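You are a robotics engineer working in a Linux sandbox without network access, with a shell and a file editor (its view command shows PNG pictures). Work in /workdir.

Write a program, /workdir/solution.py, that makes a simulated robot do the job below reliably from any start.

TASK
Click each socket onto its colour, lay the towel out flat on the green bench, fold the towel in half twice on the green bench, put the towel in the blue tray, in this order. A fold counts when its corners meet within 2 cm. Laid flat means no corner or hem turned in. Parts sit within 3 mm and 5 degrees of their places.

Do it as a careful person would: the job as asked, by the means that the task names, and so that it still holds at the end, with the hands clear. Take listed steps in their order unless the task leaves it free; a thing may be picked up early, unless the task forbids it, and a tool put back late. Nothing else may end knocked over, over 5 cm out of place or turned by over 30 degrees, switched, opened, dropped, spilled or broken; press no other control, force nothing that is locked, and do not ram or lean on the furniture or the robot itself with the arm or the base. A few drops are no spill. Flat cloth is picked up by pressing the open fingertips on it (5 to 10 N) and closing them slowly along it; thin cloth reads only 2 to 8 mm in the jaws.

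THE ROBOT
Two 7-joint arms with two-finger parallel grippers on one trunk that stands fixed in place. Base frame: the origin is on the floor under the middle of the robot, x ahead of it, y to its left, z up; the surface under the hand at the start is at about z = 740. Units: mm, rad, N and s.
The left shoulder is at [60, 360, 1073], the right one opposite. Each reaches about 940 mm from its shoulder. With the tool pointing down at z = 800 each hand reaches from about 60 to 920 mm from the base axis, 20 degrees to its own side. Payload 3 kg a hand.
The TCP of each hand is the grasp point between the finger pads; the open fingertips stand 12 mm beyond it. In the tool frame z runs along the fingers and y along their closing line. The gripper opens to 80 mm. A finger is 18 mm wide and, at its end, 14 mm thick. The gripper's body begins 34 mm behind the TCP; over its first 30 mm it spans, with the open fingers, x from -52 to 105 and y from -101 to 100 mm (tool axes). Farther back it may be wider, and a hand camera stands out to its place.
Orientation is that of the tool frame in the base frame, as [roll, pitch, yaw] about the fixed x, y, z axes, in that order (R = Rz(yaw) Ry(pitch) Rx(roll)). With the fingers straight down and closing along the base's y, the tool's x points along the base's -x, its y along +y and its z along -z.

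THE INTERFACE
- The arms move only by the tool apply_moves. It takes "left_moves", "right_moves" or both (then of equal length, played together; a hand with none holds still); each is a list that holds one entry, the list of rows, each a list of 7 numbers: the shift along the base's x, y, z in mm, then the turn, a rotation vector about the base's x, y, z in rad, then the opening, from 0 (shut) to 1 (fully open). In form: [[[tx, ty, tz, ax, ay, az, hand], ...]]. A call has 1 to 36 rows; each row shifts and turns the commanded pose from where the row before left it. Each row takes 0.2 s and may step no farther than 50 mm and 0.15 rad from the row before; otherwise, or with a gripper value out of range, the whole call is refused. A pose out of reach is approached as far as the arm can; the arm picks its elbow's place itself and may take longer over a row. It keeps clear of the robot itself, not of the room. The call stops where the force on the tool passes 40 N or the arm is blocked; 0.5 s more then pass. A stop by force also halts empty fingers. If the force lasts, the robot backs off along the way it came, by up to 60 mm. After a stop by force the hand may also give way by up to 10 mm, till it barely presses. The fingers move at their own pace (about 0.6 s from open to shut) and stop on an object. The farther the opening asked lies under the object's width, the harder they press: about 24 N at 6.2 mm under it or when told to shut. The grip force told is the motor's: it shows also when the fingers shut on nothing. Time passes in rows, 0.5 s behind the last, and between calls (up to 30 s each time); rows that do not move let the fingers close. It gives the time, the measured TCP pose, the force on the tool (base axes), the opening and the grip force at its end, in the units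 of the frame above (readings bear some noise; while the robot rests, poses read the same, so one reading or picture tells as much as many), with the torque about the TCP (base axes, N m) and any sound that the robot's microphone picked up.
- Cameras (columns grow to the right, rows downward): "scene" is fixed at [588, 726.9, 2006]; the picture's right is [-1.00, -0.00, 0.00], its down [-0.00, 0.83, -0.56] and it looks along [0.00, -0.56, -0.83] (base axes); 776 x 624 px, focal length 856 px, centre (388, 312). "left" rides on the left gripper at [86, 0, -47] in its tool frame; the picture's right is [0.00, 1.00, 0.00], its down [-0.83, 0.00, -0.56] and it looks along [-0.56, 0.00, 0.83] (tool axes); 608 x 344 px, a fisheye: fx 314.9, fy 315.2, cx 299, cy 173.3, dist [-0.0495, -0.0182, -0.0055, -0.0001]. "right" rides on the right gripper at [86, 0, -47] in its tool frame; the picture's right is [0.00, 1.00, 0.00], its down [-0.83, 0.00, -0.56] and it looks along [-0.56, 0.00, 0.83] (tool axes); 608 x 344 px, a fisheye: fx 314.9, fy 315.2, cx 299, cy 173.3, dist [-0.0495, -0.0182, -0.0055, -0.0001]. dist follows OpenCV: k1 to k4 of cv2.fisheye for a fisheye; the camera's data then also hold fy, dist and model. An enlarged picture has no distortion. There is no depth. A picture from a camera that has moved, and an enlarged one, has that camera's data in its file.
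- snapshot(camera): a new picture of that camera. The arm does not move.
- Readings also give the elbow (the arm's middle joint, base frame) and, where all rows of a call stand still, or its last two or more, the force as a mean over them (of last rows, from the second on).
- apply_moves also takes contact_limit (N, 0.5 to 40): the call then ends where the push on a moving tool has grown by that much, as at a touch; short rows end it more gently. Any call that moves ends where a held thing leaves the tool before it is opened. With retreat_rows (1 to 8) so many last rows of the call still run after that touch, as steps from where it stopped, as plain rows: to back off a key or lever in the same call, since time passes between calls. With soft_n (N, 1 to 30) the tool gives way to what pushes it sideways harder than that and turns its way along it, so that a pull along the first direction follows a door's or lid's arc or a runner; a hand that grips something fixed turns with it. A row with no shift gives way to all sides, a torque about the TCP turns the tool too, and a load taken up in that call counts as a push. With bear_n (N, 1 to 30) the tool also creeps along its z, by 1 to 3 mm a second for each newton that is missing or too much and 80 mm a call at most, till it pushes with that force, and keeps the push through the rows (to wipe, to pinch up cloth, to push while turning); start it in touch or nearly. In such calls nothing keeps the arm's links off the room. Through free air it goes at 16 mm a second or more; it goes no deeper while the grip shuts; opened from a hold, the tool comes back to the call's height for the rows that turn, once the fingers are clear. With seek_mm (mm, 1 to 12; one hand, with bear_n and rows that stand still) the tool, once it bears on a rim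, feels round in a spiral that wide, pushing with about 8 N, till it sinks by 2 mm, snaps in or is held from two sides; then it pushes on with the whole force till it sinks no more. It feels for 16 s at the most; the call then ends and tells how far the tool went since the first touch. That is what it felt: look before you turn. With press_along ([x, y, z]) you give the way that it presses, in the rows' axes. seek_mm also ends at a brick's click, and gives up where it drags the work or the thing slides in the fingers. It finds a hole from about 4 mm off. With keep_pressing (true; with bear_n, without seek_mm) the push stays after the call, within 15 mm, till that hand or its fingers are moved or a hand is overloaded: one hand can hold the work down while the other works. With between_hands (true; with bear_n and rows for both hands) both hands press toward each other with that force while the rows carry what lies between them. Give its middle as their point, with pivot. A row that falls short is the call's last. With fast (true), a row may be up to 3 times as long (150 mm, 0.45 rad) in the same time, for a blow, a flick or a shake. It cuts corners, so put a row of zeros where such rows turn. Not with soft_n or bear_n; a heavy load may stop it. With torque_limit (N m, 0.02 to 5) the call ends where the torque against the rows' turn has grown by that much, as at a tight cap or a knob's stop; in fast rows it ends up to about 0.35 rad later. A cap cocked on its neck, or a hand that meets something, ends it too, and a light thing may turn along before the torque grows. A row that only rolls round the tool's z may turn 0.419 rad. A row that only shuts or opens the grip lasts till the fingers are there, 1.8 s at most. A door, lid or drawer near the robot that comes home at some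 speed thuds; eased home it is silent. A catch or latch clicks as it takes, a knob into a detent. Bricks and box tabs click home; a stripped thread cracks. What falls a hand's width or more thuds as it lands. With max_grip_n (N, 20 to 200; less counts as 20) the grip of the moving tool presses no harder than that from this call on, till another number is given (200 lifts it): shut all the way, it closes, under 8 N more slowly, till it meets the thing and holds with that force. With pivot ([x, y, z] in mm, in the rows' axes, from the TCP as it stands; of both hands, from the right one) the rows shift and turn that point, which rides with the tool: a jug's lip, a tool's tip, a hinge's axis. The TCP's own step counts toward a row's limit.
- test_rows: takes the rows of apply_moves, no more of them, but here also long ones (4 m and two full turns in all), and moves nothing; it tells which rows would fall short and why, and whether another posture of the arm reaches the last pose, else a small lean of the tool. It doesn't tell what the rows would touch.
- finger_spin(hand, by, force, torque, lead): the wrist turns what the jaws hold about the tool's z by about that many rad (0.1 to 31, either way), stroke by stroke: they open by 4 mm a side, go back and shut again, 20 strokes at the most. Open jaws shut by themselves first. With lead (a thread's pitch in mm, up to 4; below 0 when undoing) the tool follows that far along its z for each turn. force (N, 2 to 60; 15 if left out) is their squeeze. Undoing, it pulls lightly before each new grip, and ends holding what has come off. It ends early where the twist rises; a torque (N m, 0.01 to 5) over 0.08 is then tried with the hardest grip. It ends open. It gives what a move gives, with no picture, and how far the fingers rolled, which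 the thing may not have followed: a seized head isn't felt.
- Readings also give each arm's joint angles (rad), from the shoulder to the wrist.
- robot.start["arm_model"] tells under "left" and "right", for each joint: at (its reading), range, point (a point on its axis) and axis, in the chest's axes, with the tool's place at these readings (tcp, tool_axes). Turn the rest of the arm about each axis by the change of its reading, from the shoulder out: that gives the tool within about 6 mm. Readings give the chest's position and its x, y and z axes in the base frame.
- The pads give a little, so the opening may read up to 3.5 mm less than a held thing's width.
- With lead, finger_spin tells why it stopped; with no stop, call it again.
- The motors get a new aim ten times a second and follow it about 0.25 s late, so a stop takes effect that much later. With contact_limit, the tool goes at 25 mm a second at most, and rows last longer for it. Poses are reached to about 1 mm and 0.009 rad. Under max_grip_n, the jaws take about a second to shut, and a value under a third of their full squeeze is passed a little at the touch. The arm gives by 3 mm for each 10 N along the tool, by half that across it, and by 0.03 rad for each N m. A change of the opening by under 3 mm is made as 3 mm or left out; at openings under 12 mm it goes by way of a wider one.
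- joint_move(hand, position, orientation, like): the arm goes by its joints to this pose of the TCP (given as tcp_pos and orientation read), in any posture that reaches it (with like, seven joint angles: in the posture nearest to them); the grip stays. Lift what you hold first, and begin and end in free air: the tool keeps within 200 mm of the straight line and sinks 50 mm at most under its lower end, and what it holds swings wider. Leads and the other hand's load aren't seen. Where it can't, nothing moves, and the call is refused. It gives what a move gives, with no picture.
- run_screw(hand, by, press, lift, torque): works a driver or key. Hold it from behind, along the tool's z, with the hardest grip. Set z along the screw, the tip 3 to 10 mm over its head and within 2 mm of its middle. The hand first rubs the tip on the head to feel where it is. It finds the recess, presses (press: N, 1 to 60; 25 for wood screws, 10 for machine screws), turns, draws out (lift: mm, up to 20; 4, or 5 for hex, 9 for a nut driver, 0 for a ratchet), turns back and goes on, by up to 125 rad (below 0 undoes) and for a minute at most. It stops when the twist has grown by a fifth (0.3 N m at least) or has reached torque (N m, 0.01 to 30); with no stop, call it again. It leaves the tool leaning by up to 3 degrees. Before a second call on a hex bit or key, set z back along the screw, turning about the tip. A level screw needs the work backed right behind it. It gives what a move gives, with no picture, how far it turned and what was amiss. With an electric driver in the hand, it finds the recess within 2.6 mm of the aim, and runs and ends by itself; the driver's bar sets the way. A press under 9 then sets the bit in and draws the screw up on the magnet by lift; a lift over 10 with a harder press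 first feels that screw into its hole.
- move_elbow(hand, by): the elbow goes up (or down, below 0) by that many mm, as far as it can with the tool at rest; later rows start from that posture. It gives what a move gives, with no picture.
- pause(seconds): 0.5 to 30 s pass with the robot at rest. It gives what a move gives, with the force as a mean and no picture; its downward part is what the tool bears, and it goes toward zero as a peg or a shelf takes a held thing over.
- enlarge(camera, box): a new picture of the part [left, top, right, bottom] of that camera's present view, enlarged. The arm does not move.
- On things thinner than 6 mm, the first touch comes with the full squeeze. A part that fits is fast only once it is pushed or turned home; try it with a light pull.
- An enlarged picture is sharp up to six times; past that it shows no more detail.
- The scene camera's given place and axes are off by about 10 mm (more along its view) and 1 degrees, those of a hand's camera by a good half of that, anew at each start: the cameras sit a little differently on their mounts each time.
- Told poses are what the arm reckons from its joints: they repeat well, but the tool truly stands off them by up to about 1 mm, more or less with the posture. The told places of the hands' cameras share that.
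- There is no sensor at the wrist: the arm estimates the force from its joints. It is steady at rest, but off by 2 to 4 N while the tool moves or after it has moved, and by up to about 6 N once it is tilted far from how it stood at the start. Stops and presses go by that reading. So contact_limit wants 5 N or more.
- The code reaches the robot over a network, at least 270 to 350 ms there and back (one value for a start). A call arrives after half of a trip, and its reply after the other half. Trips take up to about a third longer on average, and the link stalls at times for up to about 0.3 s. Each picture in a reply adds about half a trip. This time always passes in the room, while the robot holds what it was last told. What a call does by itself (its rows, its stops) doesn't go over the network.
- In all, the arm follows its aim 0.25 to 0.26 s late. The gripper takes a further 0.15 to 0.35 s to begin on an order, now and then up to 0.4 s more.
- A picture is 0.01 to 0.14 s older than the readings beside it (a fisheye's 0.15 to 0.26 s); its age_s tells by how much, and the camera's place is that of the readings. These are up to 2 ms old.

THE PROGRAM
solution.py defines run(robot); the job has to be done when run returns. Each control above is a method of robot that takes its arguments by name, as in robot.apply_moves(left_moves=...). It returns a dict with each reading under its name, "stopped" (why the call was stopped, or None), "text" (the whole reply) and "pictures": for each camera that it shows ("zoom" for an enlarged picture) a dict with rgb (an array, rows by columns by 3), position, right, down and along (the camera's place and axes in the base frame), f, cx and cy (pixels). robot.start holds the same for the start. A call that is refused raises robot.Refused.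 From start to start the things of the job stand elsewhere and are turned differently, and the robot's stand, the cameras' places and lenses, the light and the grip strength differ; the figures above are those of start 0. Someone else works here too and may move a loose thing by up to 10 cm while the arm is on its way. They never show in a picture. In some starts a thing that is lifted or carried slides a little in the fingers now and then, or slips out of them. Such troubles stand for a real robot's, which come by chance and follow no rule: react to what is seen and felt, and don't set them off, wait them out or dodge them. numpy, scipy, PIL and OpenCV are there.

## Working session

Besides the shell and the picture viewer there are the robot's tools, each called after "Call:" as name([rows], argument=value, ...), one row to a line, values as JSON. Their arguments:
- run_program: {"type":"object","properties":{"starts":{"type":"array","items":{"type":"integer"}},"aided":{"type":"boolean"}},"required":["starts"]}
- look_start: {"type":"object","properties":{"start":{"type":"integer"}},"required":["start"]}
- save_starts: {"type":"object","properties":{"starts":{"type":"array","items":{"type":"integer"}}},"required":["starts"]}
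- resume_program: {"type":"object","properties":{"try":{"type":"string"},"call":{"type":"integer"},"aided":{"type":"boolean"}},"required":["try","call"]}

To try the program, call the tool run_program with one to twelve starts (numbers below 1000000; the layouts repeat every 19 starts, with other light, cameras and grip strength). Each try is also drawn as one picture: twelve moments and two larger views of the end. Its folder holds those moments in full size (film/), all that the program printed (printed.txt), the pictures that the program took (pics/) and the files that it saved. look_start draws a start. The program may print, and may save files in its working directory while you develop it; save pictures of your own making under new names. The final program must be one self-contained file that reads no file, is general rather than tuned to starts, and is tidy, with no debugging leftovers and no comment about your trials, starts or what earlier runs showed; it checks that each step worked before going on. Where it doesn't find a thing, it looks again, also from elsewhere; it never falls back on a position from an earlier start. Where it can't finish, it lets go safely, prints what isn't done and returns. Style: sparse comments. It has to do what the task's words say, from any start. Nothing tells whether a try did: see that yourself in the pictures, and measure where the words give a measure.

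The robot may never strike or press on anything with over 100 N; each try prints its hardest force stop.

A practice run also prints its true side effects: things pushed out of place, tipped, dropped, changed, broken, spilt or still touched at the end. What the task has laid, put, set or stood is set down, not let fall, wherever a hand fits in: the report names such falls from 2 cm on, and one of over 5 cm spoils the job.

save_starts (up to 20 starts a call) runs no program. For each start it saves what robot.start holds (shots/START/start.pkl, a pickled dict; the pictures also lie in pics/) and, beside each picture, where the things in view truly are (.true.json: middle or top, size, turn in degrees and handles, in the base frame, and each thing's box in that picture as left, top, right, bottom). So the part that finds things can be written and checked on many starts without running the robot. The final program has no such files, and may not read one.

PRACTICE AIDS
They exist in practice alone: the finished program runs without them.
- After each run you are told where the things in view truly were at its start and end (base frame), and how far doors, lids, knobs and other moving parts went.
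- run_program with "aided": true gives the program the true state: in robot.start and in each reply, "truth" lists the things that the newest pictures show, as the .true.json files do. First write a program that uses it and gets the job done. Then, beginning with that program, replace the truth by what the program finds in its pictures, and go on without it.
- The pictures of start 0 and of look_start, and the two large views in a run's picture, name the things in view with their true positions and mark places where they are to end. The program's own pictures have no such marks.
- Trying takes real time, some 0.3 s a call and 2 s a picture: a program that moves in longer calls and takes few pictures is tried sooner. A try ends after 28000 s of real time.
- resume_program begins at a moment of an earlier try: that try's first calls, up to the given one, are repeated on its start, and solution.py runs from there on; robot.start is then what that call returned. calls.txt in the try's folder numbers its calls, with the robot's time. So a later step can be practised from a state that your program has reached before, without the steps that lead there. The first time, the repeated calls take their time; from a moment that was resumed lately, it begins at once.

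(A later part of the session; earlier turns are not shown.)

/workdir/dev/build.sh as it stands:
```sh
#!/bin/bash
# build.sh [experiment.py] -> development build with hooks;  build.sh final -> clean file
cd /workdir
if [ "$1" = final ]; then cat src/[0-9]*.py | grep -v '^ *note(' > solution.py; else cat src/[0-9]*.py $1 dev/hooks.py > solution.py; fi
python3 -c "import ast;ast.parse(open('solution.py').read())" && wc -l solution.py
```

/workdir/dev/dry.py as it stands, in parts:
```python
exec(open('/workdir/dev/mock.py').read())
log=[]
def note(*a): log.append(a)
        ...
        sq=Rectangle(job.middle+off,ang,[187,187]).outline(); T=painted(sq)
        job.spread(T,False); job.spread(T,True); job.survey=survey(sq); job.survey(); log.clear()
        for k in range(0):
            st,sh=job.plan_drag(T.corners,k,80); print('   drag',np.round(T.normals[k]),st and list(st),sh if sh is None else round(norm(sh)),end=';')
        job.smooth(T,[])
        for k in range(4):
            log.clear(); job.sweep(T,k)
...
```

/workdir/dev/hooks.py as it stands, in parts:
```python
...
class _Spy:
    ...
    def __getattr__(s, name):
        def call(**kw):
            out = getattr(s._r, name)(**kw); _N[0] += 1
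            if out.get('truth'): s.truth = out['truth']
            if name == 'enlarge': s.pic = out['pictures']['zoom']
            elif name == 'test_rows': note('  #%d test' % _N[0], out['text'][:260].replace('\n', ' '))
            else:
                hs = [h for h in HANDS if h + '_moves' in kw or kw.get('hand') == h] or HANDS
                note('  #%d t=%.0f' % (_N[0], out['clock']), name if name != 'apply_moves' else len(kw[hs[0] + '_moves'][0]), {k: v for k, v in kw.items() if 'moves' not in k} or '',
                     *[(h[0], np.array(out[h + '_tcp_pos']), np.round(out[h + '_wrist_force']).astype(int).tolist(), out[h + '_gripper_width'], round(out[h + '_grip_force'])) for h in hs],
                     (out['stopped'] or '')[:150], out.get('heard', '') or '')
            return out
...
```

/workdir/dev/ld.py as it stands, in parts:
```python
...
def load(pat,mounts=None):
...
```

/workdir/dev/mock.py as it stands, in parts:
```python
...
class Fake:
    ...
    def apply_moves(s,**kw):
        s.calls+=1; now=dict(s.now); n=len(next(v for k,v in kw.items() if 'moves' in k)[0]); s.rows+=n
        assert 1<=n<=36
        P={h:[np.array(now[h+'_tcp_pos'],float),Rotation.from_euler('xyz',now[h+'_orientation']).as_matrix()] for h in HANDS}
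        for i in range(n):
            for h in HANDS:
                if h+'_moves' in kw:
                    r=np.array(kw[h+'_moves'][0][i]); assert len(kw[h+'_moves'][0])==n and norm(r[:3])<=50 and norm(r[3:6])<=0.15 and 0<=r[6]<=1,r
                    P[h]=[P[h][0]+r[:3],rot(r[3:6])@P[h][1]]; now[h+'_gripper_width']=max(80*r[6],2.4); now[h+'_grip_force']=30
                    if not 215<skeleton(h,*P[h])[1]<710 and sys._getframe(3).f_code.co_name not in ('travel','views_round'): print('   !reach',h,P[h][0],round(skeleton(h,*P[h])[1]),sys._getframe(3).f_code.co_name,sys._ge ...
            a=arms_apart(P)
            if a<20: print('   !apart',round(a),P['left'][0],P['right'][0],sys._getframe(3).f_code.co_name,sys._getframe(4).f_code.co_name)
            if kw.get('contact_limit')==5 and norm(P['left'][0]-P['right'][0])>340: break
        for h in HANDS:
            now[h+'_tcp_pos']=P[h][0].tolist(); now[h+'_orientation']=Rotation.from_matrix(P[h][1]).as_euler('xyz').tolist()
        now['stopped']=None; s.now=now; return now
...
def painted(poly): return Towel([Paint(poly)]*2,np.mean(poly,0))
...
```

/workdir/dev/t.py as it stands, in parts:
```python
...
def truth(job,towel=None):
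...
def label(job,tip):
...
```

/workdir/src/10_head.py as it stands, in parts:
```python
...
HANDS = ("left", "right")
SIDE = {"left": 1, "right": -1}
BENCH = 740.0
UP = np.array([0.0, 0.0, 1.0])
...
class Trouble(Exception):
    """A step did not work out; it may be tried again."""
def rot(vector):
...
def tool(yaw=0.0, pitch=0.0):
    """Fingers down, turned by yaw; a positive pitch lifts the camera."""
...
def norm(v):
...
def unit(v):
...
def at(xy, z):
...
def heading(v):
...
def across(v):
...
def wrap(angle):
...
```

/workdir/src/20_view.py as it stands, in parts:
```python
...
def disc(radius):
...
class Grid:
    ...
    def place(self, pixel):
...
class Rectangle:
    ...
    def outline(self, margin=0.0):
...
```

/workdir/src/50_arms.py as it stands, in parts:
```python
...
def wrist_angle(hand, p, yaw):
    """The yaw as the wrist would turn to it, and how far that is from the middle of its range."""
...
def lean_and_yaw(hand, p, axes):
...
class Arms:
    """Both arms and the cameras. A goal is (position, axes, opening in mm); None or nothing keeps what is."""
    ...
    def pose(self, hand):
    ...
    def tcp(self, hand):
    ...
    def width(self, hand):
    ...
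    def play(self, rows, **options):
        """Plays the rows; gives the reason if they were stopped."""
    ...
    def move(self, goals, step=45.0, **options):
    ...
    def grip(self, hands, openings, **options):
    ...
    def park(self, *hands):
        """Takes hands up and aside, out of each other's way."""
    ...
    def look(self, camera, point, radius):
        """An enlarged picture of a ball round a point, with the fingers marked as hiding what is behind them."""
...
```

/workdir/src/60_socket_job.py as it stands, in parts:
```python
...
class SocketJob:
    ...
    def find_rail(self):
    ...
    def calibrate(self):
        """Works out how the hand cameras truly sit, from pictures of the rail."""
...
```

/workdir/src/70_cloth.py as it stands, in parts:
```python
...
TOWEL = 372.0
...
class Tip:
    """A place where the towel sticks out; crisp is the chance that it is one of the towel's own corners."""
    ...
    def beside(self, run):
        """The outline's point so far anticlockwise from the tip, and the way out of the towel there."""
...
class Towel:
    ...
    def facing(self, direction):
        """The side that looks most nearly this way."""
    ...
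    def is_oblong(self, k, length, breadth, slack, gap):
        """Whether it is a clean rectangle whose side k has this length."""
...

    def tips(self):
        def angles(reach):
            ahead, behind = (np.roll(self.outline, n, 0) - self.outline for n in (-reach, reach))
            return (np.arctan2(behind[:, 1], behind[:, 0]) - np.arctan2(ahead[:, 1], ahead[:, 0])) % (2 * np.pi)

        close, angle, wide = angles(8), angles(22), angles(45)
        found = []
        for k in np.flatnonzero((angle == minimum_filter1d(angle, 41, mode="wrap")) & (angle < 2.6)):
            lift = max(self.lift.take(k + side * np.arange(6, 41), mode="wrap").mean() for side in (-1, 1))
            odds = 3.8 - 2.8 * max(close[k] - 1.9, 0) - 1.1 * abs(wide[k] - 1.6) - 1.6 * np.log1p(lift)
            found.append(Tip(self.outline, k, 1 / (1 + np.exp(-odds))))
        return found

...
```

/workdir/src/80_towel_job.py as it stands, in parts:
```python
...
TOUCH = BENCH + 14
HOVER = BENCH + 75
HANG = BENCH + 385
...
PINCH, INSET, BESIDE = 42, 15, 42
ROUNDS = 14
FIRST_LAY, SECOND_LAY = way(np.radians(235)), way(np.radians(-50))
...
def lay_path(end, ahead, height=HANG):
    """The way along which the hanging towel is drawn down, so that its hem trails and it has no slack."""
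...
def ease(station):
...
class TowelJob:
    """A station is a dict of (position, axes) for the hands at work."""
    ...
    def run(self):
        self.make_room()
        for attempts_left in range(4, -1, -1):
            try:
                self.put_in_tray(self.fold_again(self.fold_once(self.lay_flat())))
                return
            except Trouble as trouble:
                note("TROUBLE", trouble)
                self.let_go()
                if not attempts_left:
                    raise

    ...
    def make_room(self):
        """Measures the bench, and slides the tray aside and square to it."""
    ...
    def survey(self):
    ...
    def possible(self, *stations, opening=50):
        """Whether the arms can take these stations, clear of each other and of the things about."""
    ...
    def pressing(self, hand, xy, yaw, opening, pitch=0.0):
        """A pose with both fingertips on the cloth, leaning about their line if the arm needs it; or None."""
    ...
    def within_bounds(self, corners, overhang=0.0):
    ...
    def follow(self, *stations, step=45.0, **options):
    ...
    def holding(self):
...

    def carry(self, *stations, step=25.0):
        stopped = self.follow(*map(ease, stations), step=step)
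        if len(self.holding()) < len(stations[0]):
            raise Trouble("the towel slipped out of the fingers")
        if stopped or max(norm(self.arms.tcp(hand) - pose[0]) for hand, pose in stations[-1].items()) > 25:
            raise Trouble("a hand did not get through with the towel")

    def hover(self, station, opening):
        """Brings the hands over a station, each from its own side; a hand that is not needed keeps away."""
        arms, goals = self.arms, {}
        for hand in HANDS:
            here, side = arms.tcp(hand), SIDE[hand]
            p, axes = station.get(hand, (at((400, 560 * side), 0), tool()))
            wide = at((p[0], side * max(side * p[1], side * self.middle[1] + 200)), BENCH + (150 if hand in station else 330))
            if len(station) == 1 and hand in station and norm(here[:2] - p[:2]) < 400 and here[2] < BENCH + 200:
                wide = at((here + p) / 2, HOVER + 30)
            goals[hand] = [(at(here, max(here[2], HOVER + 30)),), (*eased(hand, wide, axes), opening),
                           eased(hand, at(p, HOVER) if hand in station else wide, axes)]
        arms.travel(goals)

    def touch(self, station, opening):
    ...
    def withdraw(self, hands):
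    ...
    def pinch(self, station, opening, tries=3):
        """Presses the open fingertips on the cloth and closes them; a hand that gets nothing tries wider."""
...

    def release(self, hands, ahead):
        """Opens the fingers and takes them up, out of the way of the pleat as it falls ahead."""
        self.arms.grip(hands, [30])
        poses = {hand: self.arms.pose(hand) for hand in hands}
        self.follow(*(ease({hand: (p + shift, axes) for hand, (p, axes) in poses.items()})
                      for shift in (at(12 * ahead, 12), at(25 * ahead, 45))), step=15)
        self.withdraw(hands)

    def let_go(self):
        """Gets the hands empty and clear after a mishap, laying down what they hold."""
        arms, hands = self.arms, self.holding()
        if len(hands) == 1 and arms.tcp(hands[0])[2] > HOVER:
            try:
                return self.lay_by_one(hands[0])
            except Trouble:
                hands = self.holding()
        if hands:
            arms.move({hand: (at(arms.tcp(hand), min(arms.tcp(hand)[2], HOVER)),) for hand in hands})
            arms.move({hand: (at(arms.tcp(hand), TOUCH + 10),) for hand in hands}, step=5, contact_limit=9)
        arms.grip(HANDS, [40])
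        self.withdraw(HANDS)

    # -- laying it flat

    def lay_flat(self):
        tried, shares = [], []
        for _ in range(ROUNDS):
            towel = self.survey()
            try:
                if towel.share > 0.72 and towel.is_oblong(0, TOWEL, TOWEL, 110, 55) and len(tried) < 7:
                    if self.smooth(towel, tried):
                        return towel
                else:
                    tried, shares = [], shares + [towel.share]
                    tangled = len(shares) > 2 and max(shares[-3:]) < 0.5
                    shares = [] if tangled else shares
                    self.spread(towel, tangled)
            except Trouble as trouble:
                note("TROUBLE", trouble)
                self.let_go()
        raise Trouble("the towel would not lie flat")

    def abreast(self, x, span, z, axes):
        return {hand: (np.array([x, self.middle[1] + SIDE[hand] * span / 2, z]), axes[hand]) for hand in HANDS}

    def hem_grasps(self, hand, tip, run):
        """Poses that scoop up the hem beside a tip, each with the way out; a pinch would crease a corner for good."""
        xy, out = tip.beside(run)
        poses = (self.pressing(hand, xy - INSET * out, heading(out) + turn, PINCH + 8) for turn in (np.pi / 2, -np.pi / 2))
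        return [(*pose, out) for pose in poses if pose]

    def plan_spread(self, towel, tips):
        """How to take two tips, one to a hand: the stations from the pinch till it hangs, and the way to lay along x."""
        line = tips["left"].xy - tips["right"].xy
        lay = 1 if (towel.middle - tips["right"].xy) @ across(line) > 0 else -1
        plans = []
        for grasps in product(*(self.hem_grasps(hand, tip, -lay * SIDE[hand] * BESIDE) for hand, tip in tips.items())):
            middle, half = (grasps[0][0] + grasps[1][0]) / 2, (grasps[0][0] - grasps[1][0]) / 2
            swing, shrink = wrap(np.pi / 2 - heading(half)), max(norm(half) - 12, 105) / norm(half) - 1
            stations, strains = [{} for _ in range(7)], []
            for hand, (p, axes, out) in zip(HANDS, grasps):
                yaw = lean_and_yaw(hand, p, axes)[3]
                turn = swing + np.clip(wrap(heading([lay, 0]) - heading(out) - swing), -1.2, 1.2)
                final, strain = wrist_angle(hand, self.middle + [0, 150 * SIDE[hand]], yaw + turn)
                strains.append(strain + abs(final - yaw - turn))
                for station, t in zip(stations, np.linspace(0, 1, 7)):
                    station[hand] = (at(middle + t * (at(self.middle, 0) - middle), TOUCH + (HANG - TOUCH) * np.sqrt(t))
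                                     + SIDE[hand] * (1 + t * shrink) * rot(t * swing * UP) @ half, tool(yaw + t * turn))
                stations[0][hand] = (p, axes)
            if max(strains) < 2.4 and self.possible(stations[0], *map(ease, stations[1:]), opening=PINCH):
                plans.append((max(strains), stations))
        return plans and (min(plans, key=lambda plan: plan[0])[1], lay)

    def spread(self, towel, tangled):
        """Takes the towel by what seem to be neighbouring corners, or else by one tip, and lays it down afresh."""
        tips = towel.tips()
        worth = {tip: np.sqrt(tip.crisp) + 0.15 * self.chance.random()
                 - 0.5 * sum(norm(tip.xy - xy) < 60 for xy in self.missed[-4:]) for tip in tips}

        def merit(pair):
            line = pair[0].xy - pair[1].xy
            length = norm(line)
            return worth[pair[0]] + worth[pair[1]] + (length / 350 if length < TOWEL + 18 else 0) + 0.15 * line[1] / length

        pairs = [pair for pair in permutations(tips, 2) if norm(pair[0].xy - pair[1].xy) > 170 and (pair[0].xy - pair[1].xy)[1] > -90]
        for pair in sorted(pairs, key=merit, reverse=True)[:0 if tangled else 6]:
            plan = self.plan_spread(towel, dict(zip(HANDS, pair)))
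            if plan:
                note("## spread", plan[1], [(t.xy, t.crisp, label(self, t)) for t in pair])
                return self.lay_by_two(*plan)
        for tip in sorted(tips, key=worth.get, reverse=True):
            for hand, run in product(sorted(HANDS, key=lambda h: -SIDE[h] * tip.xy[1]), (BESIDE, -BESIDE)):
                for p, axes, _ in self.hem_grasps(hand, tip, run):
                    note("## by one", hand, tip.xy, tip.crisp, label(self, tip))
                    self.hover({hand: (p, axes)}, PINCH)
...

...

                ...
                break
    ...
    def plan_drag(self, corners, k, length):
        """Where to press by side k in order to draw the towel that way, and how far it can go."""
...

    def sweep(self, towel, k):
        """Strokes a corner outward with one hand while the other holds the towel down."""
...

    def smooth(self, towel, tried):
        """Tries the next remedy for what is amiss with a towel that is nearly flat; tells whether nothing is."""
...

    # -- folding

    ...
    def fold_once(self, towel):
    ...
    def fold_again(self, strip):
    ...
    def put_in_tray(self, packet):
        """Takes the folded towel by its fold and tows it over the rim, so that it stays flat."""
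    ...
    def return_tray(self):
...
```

```bash
cd /workdir && ls runs/037_start2 | grep -v pkl; sed -n 114,118p runs/037_start2/calls.txt; grep -B12 'did not get through' runs/037_start2/log.txt | head -6 | cut -c1-250; python3 - <<'E'
import pickle,glob
d=pickle.load(open(sorted(glob.glob('/workdir/runs/037_start2/v036*'))[0],'rb'))
print(d['now']['text'][:1500]); print(list(d['now']))
E
```

```text
calls.txt
film
film.png
log.txt
pics
printed.txt
solution.py
114 278.2 s apply_moves
115 280.2 s apply_moves
116 282.3 s apply_moves
117 284.9 s apply_moves
118 287.9 s apply_moves
straightened right [2.05,-0.51,-1.84,1.7,-0.51,1.32,-2.06] [-0.01,0.2,-0.01,1.72,-0.0,1.23,-2.39] 1.29
STATE 0.80 open 0.79 z [1, 1, 11, 4] d [341, 160, 355, 352, 496, 302] [384.0,387.7,387.8,223.3] [22.5,4.0,33.5,2.7] [3.7,2.3,22.8,17.7]
## spread -1 (([539.3,13.4] 0.69 2:4) ([411.2,-320.8] 0.55 3:2))
  #110 t=266 14  (l [532.3,-29.2,814.1] (0 -2 0) 41.60 0) (r [441.7,-286.1,814.6] (1 0 1) 41.50 0)  
  #111 t=268 2  (l [532.0,-29.0,767.2] (0 -1 0) 41.60 0) (r [443.1,-287.1,766.4] (-1 1 1) 41.50 0)  
  #112 t=269 3 {'contact_limit': 9} (l [532.9,-28.0,756.5] (-1 -1 0) 41.60 0) (r [443.0,-287.2,754.3] (-1 1 0) 41.50 0)  
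clock: 251.6
left_tcp_pos: [679.3, -96.3, 1100.1]
left_orientation: [3.137, -0.002, 0.814]
left_wrist_force: [-1.5, -0.4, -1.0]
left_moment: [-0.06, -0.04, 0.0]
left_gripper_width: 79.6
left_grip_force: 0.1
left_joint angles: [0.579, 0.967, 0.182, 0.506, -0.152, 1.67, -1.66]
left_elbow: [308.0, 180.1, 1186.1]
left hand out of reach, approached as far as the arm can: row 11 (row 11: the arm is stretched; short by 8.0 mm and 0.035 rad)
right_tcp_pos: [417.9, -391.8, 1106.3]
right_orientation: [-3.142, 0.005, -2.246]
right_wrist_force: [0.8, -0.5, -0.7]
right_moment: [-0.03, -0.1, 0.05]
right_gripper_width: 79.5
right_grip_force: 0.1
right_joint angles: [0.705, -0.805, -0.661, 2.545, -0.471, 1.311, -0.555]
right_elbow: [-46.0, -516.8, 1339.0]
left joints allow a turn about the tool's z of: [1.92, -3.84]
right joints allow a turn about the tool's z of: [4.014, -3.665]
chest position: [0.1, -0.1, 1072.7]
chest axes: [[1.0, 0.0, 0.0], [0.0, 1.0, 0.0], [0.0, 0.0, 1.0]]
['stopped', 'text', 'clock', 'left_tcp_pos', 'left_orientation', 'left_wrist_force', 'left_moment', 'left_gripper_width', 'left_grip_force', 'left_joint angles', 'left_elbow', 'left hand out of reach, approached as far as the arm can', 'right_tcp_pos', 'right_orientation', 'right_wrist_force', 'right_moment', 'right_gripper_width', 'right_grip_force', 'right_joint angles', 'right_elbow', "left joints allow a turn about the tool's z of", "right joints allow a turn about the tool's z of", 'chest position', 'chest axes', 'truth']
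```

```bash
cd /workdir && python3 - <<'E'
p='dev/hooks.py'; s=open(p).read()
s=s.replace("""                     (out['stopped'] or '')[:150], out.get('heard', '') or '')""","""                     (out['stopped'] or '')[:150], out.get('heard', '') or '',
                     *['| ' + l[:220] for l in out['text'].split('\\n') if l.strip() and not l.startswith(('clock', 'left_', 'right_', 'chest', 'left joints', 'right joints', 'stopped', 'heard', 'truth'))][:3])""")
open(p,'w').write(s)

p='src/80_towel_job.py'; s=open(p).read()
a=s.index("    # -- laying it flat"); b=s.index("    # -- folding")
new='''    # -- laying it flat

    def lay_flat(self, afresh=False):
        sweeps, shares = 0, [0.0] * 2 * afresh
        for _ in range(ROUNDS):
            towel = self.survey()
            shares.append(towel.share)
            square = towel.is_oblong(0, TOWEL + 2, TOWEL + 2, 13, 70) and towel.astray.max() < 12 and not afresh
            square = square and self.within_bounds(towel.corners) and np.abs(towel.middle - self.middle).max() < 40
            flaps = np.flatnonzero(towel.gaps > (14 if sweeps else 11))
            afresh = False
            try:
                if square and not len(flaps):
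                    return towel
                if square and sweeps < 2:
                    sweeps += 1
                    for k in flaps:
                        self.sweep(towel, k)
                elif towel.outline[:, 0].min() < self.near_edge + 12:
                    self.drag(towel, np.array([80.0, 0]))
                else:
                    tangled = len(shares) > 2 and max(shares[-3:]) < 0.6
                    sweeps, shares = 0, [] if tangled else shares
                    self.spread(towel, tangled)
            except Trouble as trouble:
                note("TROUBLE", trouble)
                self.let_go()
        raise Trouble("the towel would not lie flat")

    def abreast(self, x, z, span, axes):
        return {hand: (np.array([x, self.middle[1] + SIDE[hand] * span / 2, z]), axes[hand]) for hand in HANDS}

    def hem_grasps(self, hand, tip, run):
        """Poses that scoop up the hem beside a tip, each with the way out; a pinch would crease a corner for good."""
        xy, out = tip.beside(run)
        poses = (self.pressing(hand, xy - INSET * out, heading(out) + turn, PINCH + 8) for turn in (np.pi / 2, -np.pi / 2))
        return [(*pose, out) for pose in poses if pose]

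    def plan_spread(self, towel, tips):
        """How to take two tips, one to a hand: the stations from the pinch till it hangs, and the way along x that its top faces away from."""
        line = tips["left"].xy - tips["right"].xy
        lay = 1 if (towel.middle - tips["right"].xy) @ across(line) > 0 else -1
        plans = []
        for grasps in product(*(self.hem_grasps(hand, tip, -lay * SIDE[hand] * BESIDE) for hand, tip in tips.items())):
            middle, half = (grasps[0][0] + grasps[1][0]) / 2, (grasps[0][0] - grasps[1][0]) / 2
            swing, shrink = wrap(np.pi / 2 - heading(half)), max(norm(half) - 12, 105) / norm(half) - 1
            stations, strains = [{} for _ in range(7)], []
            for hand, (p, axes, out) in zip(HANDS, grasps):
                yaw = lean_and_yaw(hand, p, axes)[3]
                turn = swing + np.clip(wrap(heading([lay, 0]) - heading(out) - swing), -1.2, 1.2)
                final, strain = wrist_angle(hand, self.middle + [0, 150 * SIDE[hand]], yaw + turn)
                strains.append(strain + abs(final - yaw - turn))
                for station, t in zip(stations, np.linspace(0, 1, 7)):
                    station[hand] = (at(middle + t * (at(self.middle, 0) - middle), TOUCH + (HANG - TOUCH) * np.sqrt(t))
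                                     + SIDE[hand] * (1 + t * shrink) * rot(t * swing * UP) @ half, tool(yaw + t * turn))
                stations[0][hand] = (p, axes)
            if max(strains) < 2.4 and self.possible(stations[0], *map(ease, stations[1:]), opening=PINCH):
                plans.append((max(strains), stations))
        return plans and (min(plans, key=lambda plan: plan[0])[1], lay)

    def spread(self, towel, tangled):
        """Takes the towel by what seem to be neighbouring corners, or else by one tip, and lays it down afresh."""
        tips = towel.tips()
        worth = {tip: np.sqrt(tip.crisp) + 0.15 * self.chance.random()
                 - 0.5 * sum(norm(tip.xy - xy) < 60 for xy in self.missed[-4:]) for tip in tips}

        def merit(pair):
            line = pair[0].xy - pair[1].xy
            length = norm(line)
            return worth[pair[0]] + worth[pair[1]] + (length / 350 if length < TOWEL + 18 else 0) + 0.15 * line[1] / length

        pairs = [pair for pair in permutations(tips, 2) if norm(pair[0].xy - pair[1].xy) > 170 and (pair[0].xy - pair[1].xy)[1] > -90]
        pairs = sorted(pairs, key=merit, reverse=True)[:0 if tangled else 6]
        if towel.share > 0.85 and towel.is_oblong(0, TOWEL, TOWEL, 60, 60):
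            near = towel.facing([-1, 0])
            pairs.insert(0, (towel.corner_tip(near), towel.corner_tip(near + 1)))
        for pair in pairs:
            plan = self.plan_spread(towel, dict(zip(HANDS, pair)))
            if plan:
                note("## spread", plan[1], [(t.xy, t.crisp, label(self, t)) for t in pair])
                return self.lay_by_two(*plan)
        for tip in sorted(tips, key=worth.get, reverse=True):
            for hand, run in product(sorted(HANDS, key=lambda h: -SIDE[h] * tip.xy[1]), (BESIDE, -BESIDE)):
                for p, axes, _ in self.hem_grasps(hand, tip, run):
                    note("## by one", hand, tip.xy, tip.crisp, label(self, tip))
                    self.hover({hand: (p, axes)}, PINCH)
                    self.pinch({hand: (p, axes)}, PINCH)
                    return self.lay_by_one(hand)
        self.drag(towel, self.middle - towel.middle)

    def lay_by_two(self, stations, lay):
        """Lifts the towel by two places, pulls it taut and draws it onto the bench.

        If it seems to hang by one hem, it is drawn in over the bench's edge, which keeps the other from turning under.
        """
        arms = self.arms
        self.hover(stations[0], PINCH)
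        self.pinch(stations[0], PINCH, tries=2)
        self.carry({hand: (p + 30 * UP, axes) for hand, (p, axes) in stations[0].items()}, *stations[1:], step=40)
        axes = {hand: pose[1] for hand, pose in stations[-1].items()}
        taut = self.follow(self.abreast(self.middle[0], HANG, 400, axes), step=4, contact_limit=5)
        span = norm(arms.tcp("left") - arms.tcp("right")) - (12 if taut else 0)
        note("taut", span, [arms.width(hand) for hand in HANDS])
        ahead = np.array([1.0 if span < 335 else lay, 0])
        if span < 335:
            start, end = self.near_edge - 32, self.middle[0] + 170
            path = [(start, HANG), *np.linspace((start, HANG - 100), (end, TOUCH + 13), 7)]
        else:
            path = [p[::2] for p in lay_path(self.middle + 165 * ahead, ahead)]
        self.carry(*(self.abreast(x, z, span, axes) for x, z in path))
        self.release(HANDS, ahead, stroke=ahead[0] != lay)

    def lay_by_one(self, hand):
        arms = self.arms
        arms.park(*(other for other in HANDS if other != hand))
        for ahead in map(way, SIDE[hand] * np.radians([127, 145, 165, 20])):
            down = [{hand: (p, tool())} for p in lay_path(self.middle + 235 * ahead, ahead, HANG + 70)]
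            if self.possible(*map(ease, down)):
                break
        here, axes = arms.pose(hand)
        self.carry({hand: (at(here, max(here[2], BENCH + 300)), tool(lean_and_yaw(hand, here, axes)[3]))}, *down, step=35)
        self.release([hand], ahead)

    def drag(self, towel, shift):
        """Presses on the towel, well forward on the line that its rear end is to follow, and slides it."""
        ahead = unit(shift)
        rear = towel.outline[towel.outline @ ahead < (towel.outline @ ahead).min() + 10].mean(0)
        spots = towel.grid.xy[cv2.erode(np.uint8(towel.mask), disc(14)) > 0][::97]
        for xy in spots[np.argsort(2 * np.abs((spots - rear) @ across(ahead)) - np.minimum((spots - rear) @ ahead, 300))]:
            for hand, turn in product(sorted(HANDS, key=lambda h: -SIDE[h] * xy[1]), (0, np.pi)):
                end = self.pressing(hand, xy + shift, heading(shift) + turn, 30)
                station = end and {hand: (at(xy, end[0][2]), end[1])}
                if end and self.possible(station, opening=30):
                    note("## drag", hand, xy, shift)
                    self.hover(station, 30)
                    self.touch(station, 30)
                    count = int(norm(shift) / 10) + 1
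                    self.arms.play({hand: [[*share * shift, 0, 0, 0, 0, 30 / 80] for share in [0, 0] + [1 / count] * count]}, bear_n=5)
                    return self.withdraw([hand])
        raise Trouble("the towel is out of reach")

'''
sw=s[s.index("    def sweep(self"):s.index("    def smooth(self")]
s=s[:a]+new+sw+s[b:]
s=s.replace("ROUNDS = 14","ROUNDS = 16")
old=s[s.index("    def release(self"):s.index("    def let_go(self")]
s=s.replace(old,'''    def release(self, hands, ahead, stroke=False):
        """Opens the fingers and takes them up, out of the pleat's way; or first strokes a hem that lies back on top."""
        self.arms.grip(hands, [30])
        poses = {hand: self.arms.pose(hand) for hand in hands}
        shifts = [at(40 * ahead, -6)] if stroke else [at(12 * ahead, 12), at(25 * ahead, 45)]
        self.follow(*(ease({hand: (p + shift, axes) for hand, (p, axes) in poses.items()}) for shift in shifts), step=12)
        self.withdraw(hands)

''')
old=s[s.index("    def carry(self"):s.index("    def hover(self")]
s=s.replace(old,'''    def carry(self, *stations, step=25.0):
        for _ in range(3):
            stopped = self.follow(*map(ease, stations), step=step)
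            if len(self.holding()) < len(stations[0]):
                raise Trouble("the towel slipped out of the fingers")
            misses = [max(norm(self.arms.tcp(hand) - p) for hand, (p, _) in station.items()) for station in stations]
            if stopped or misses[-1] < 25:
                break
            stations = stations[int(np.argmin(misses)):]
        if stopped or misses[-1] >= 25:
            raise Trouble("a hand did not get through with the towel")

''')
old=s[s.index("        if hands:\n            arms.move({hand: (at(arms.tcp(hand), min"):s.index("        arms.grip(HANDS, [40])")]
s=s.replace(old,'''        if hands:
            inward = max(self.middle[0] - min(arms.tcp(hand)[0] for hand in hands), 0)
            arms.move({hand: [(arms.tcp(hand) + [inward, 0, 30],), (at(arms.tcp(hand) + [inward, 0, 0], HOVER),)] for hand in hands})
            arms.move({hand: (at(arms.tcp(hand), TOUCH + 10),) for hand in hands}, step=5, contact_limit=9)
''')
s=s.replace("self.put_in_tray(self.fold_again(self.fold_once(self.lay_flat())))","self.put_in_tray(self.fold_again(self.fold_once(self.lay_flat(afresh=attempts_left < 4))))")
open(p,'w').write(s)
p='src/70_cloth.py'; s=open(p).read()
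s=s.replace('''    def tips(self):''','''    def corner_tip(self, k):
        return Tip(self.outline, int(np.linalg.norm(self.outline - self.corners[k % 4], axis=1).argmin()), 1.0)

    def tips(self):''')
open(p,'w').write(s)

p='dev/dry.py'; s=open(p).read()
s=s.replace("""        for k in range(0):
            st,sh=job.plan_drag(T.corners,k,80); print('   drag',np.round(T.normals[k]),st and list(st),sh if sh is None else round(norm(sh)),end=';')
        job.smooth(T,[])
""","""        job.drag(T,np.array([80.,0]))
""").replace("job.spread(T,False); job.spread(T,True);","log.clear(); job.spread(T,False); print('   ',[l[:2] for l in log if '##' in l[0]]) if log[0][1]!=-1 else 0; job.spread(painted(Rectangle(job.middle+off,ang,[100,187]).outline()),True);")
open(p,'w').write(s)
p='dev/mock.py'; s=open(p).read()
s=s.replace("norm(P['left'][0]-P['right'][0])>340","norm(P['left'][0]-P['right'][0])>290"); open(p,'w').write(s)
E
python3 dev/dry.py 2 7 12 16 2>&1 | tail -30
```

```text
layout 2 [ 540.   -239.92] 260.0 22 [ 560.   -622.92]
    [('## spread', 1)]
layout 7 [ 572.   -158.05] 360.0 104 [ 592.   -541.05]
layout 12 [572. -32.] 360.0 230 [ 592. -415.]
layout 16 [540.   -99.28] 260.0 163 [ 560.   -482.28]
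```

```bash
cd /workdir && cat > dev/x11.py <<'E'
def run(robot):
    arms=Arms(robot); sj=SocketJob(arms); sj.find_rail(); sj.calibrate()
    job=TowelJob(arms,sj.rail,sj.board)
    job.make_room()
    for n in range(2):
        try:
            job.put_in_tray(job.fold_again(job.fold_once(job.lay_flat(n>0)))); break
        except Trouble as e:
            note('TROUBLE',e); print(e); job.let_go()
            if 'lie flat' in str(e) or 'not found' in str(e): break
    job.return_tray(); arms.park(*HANDS); arms.look('scene',at(job.tray.place.middle,BENCH),250); note('END',truth(job))
E
cat dev/xt.py dev/x11.py > dev/t.py; dev/build.sh dev/t.py
```

```text
1935 solution.py
```

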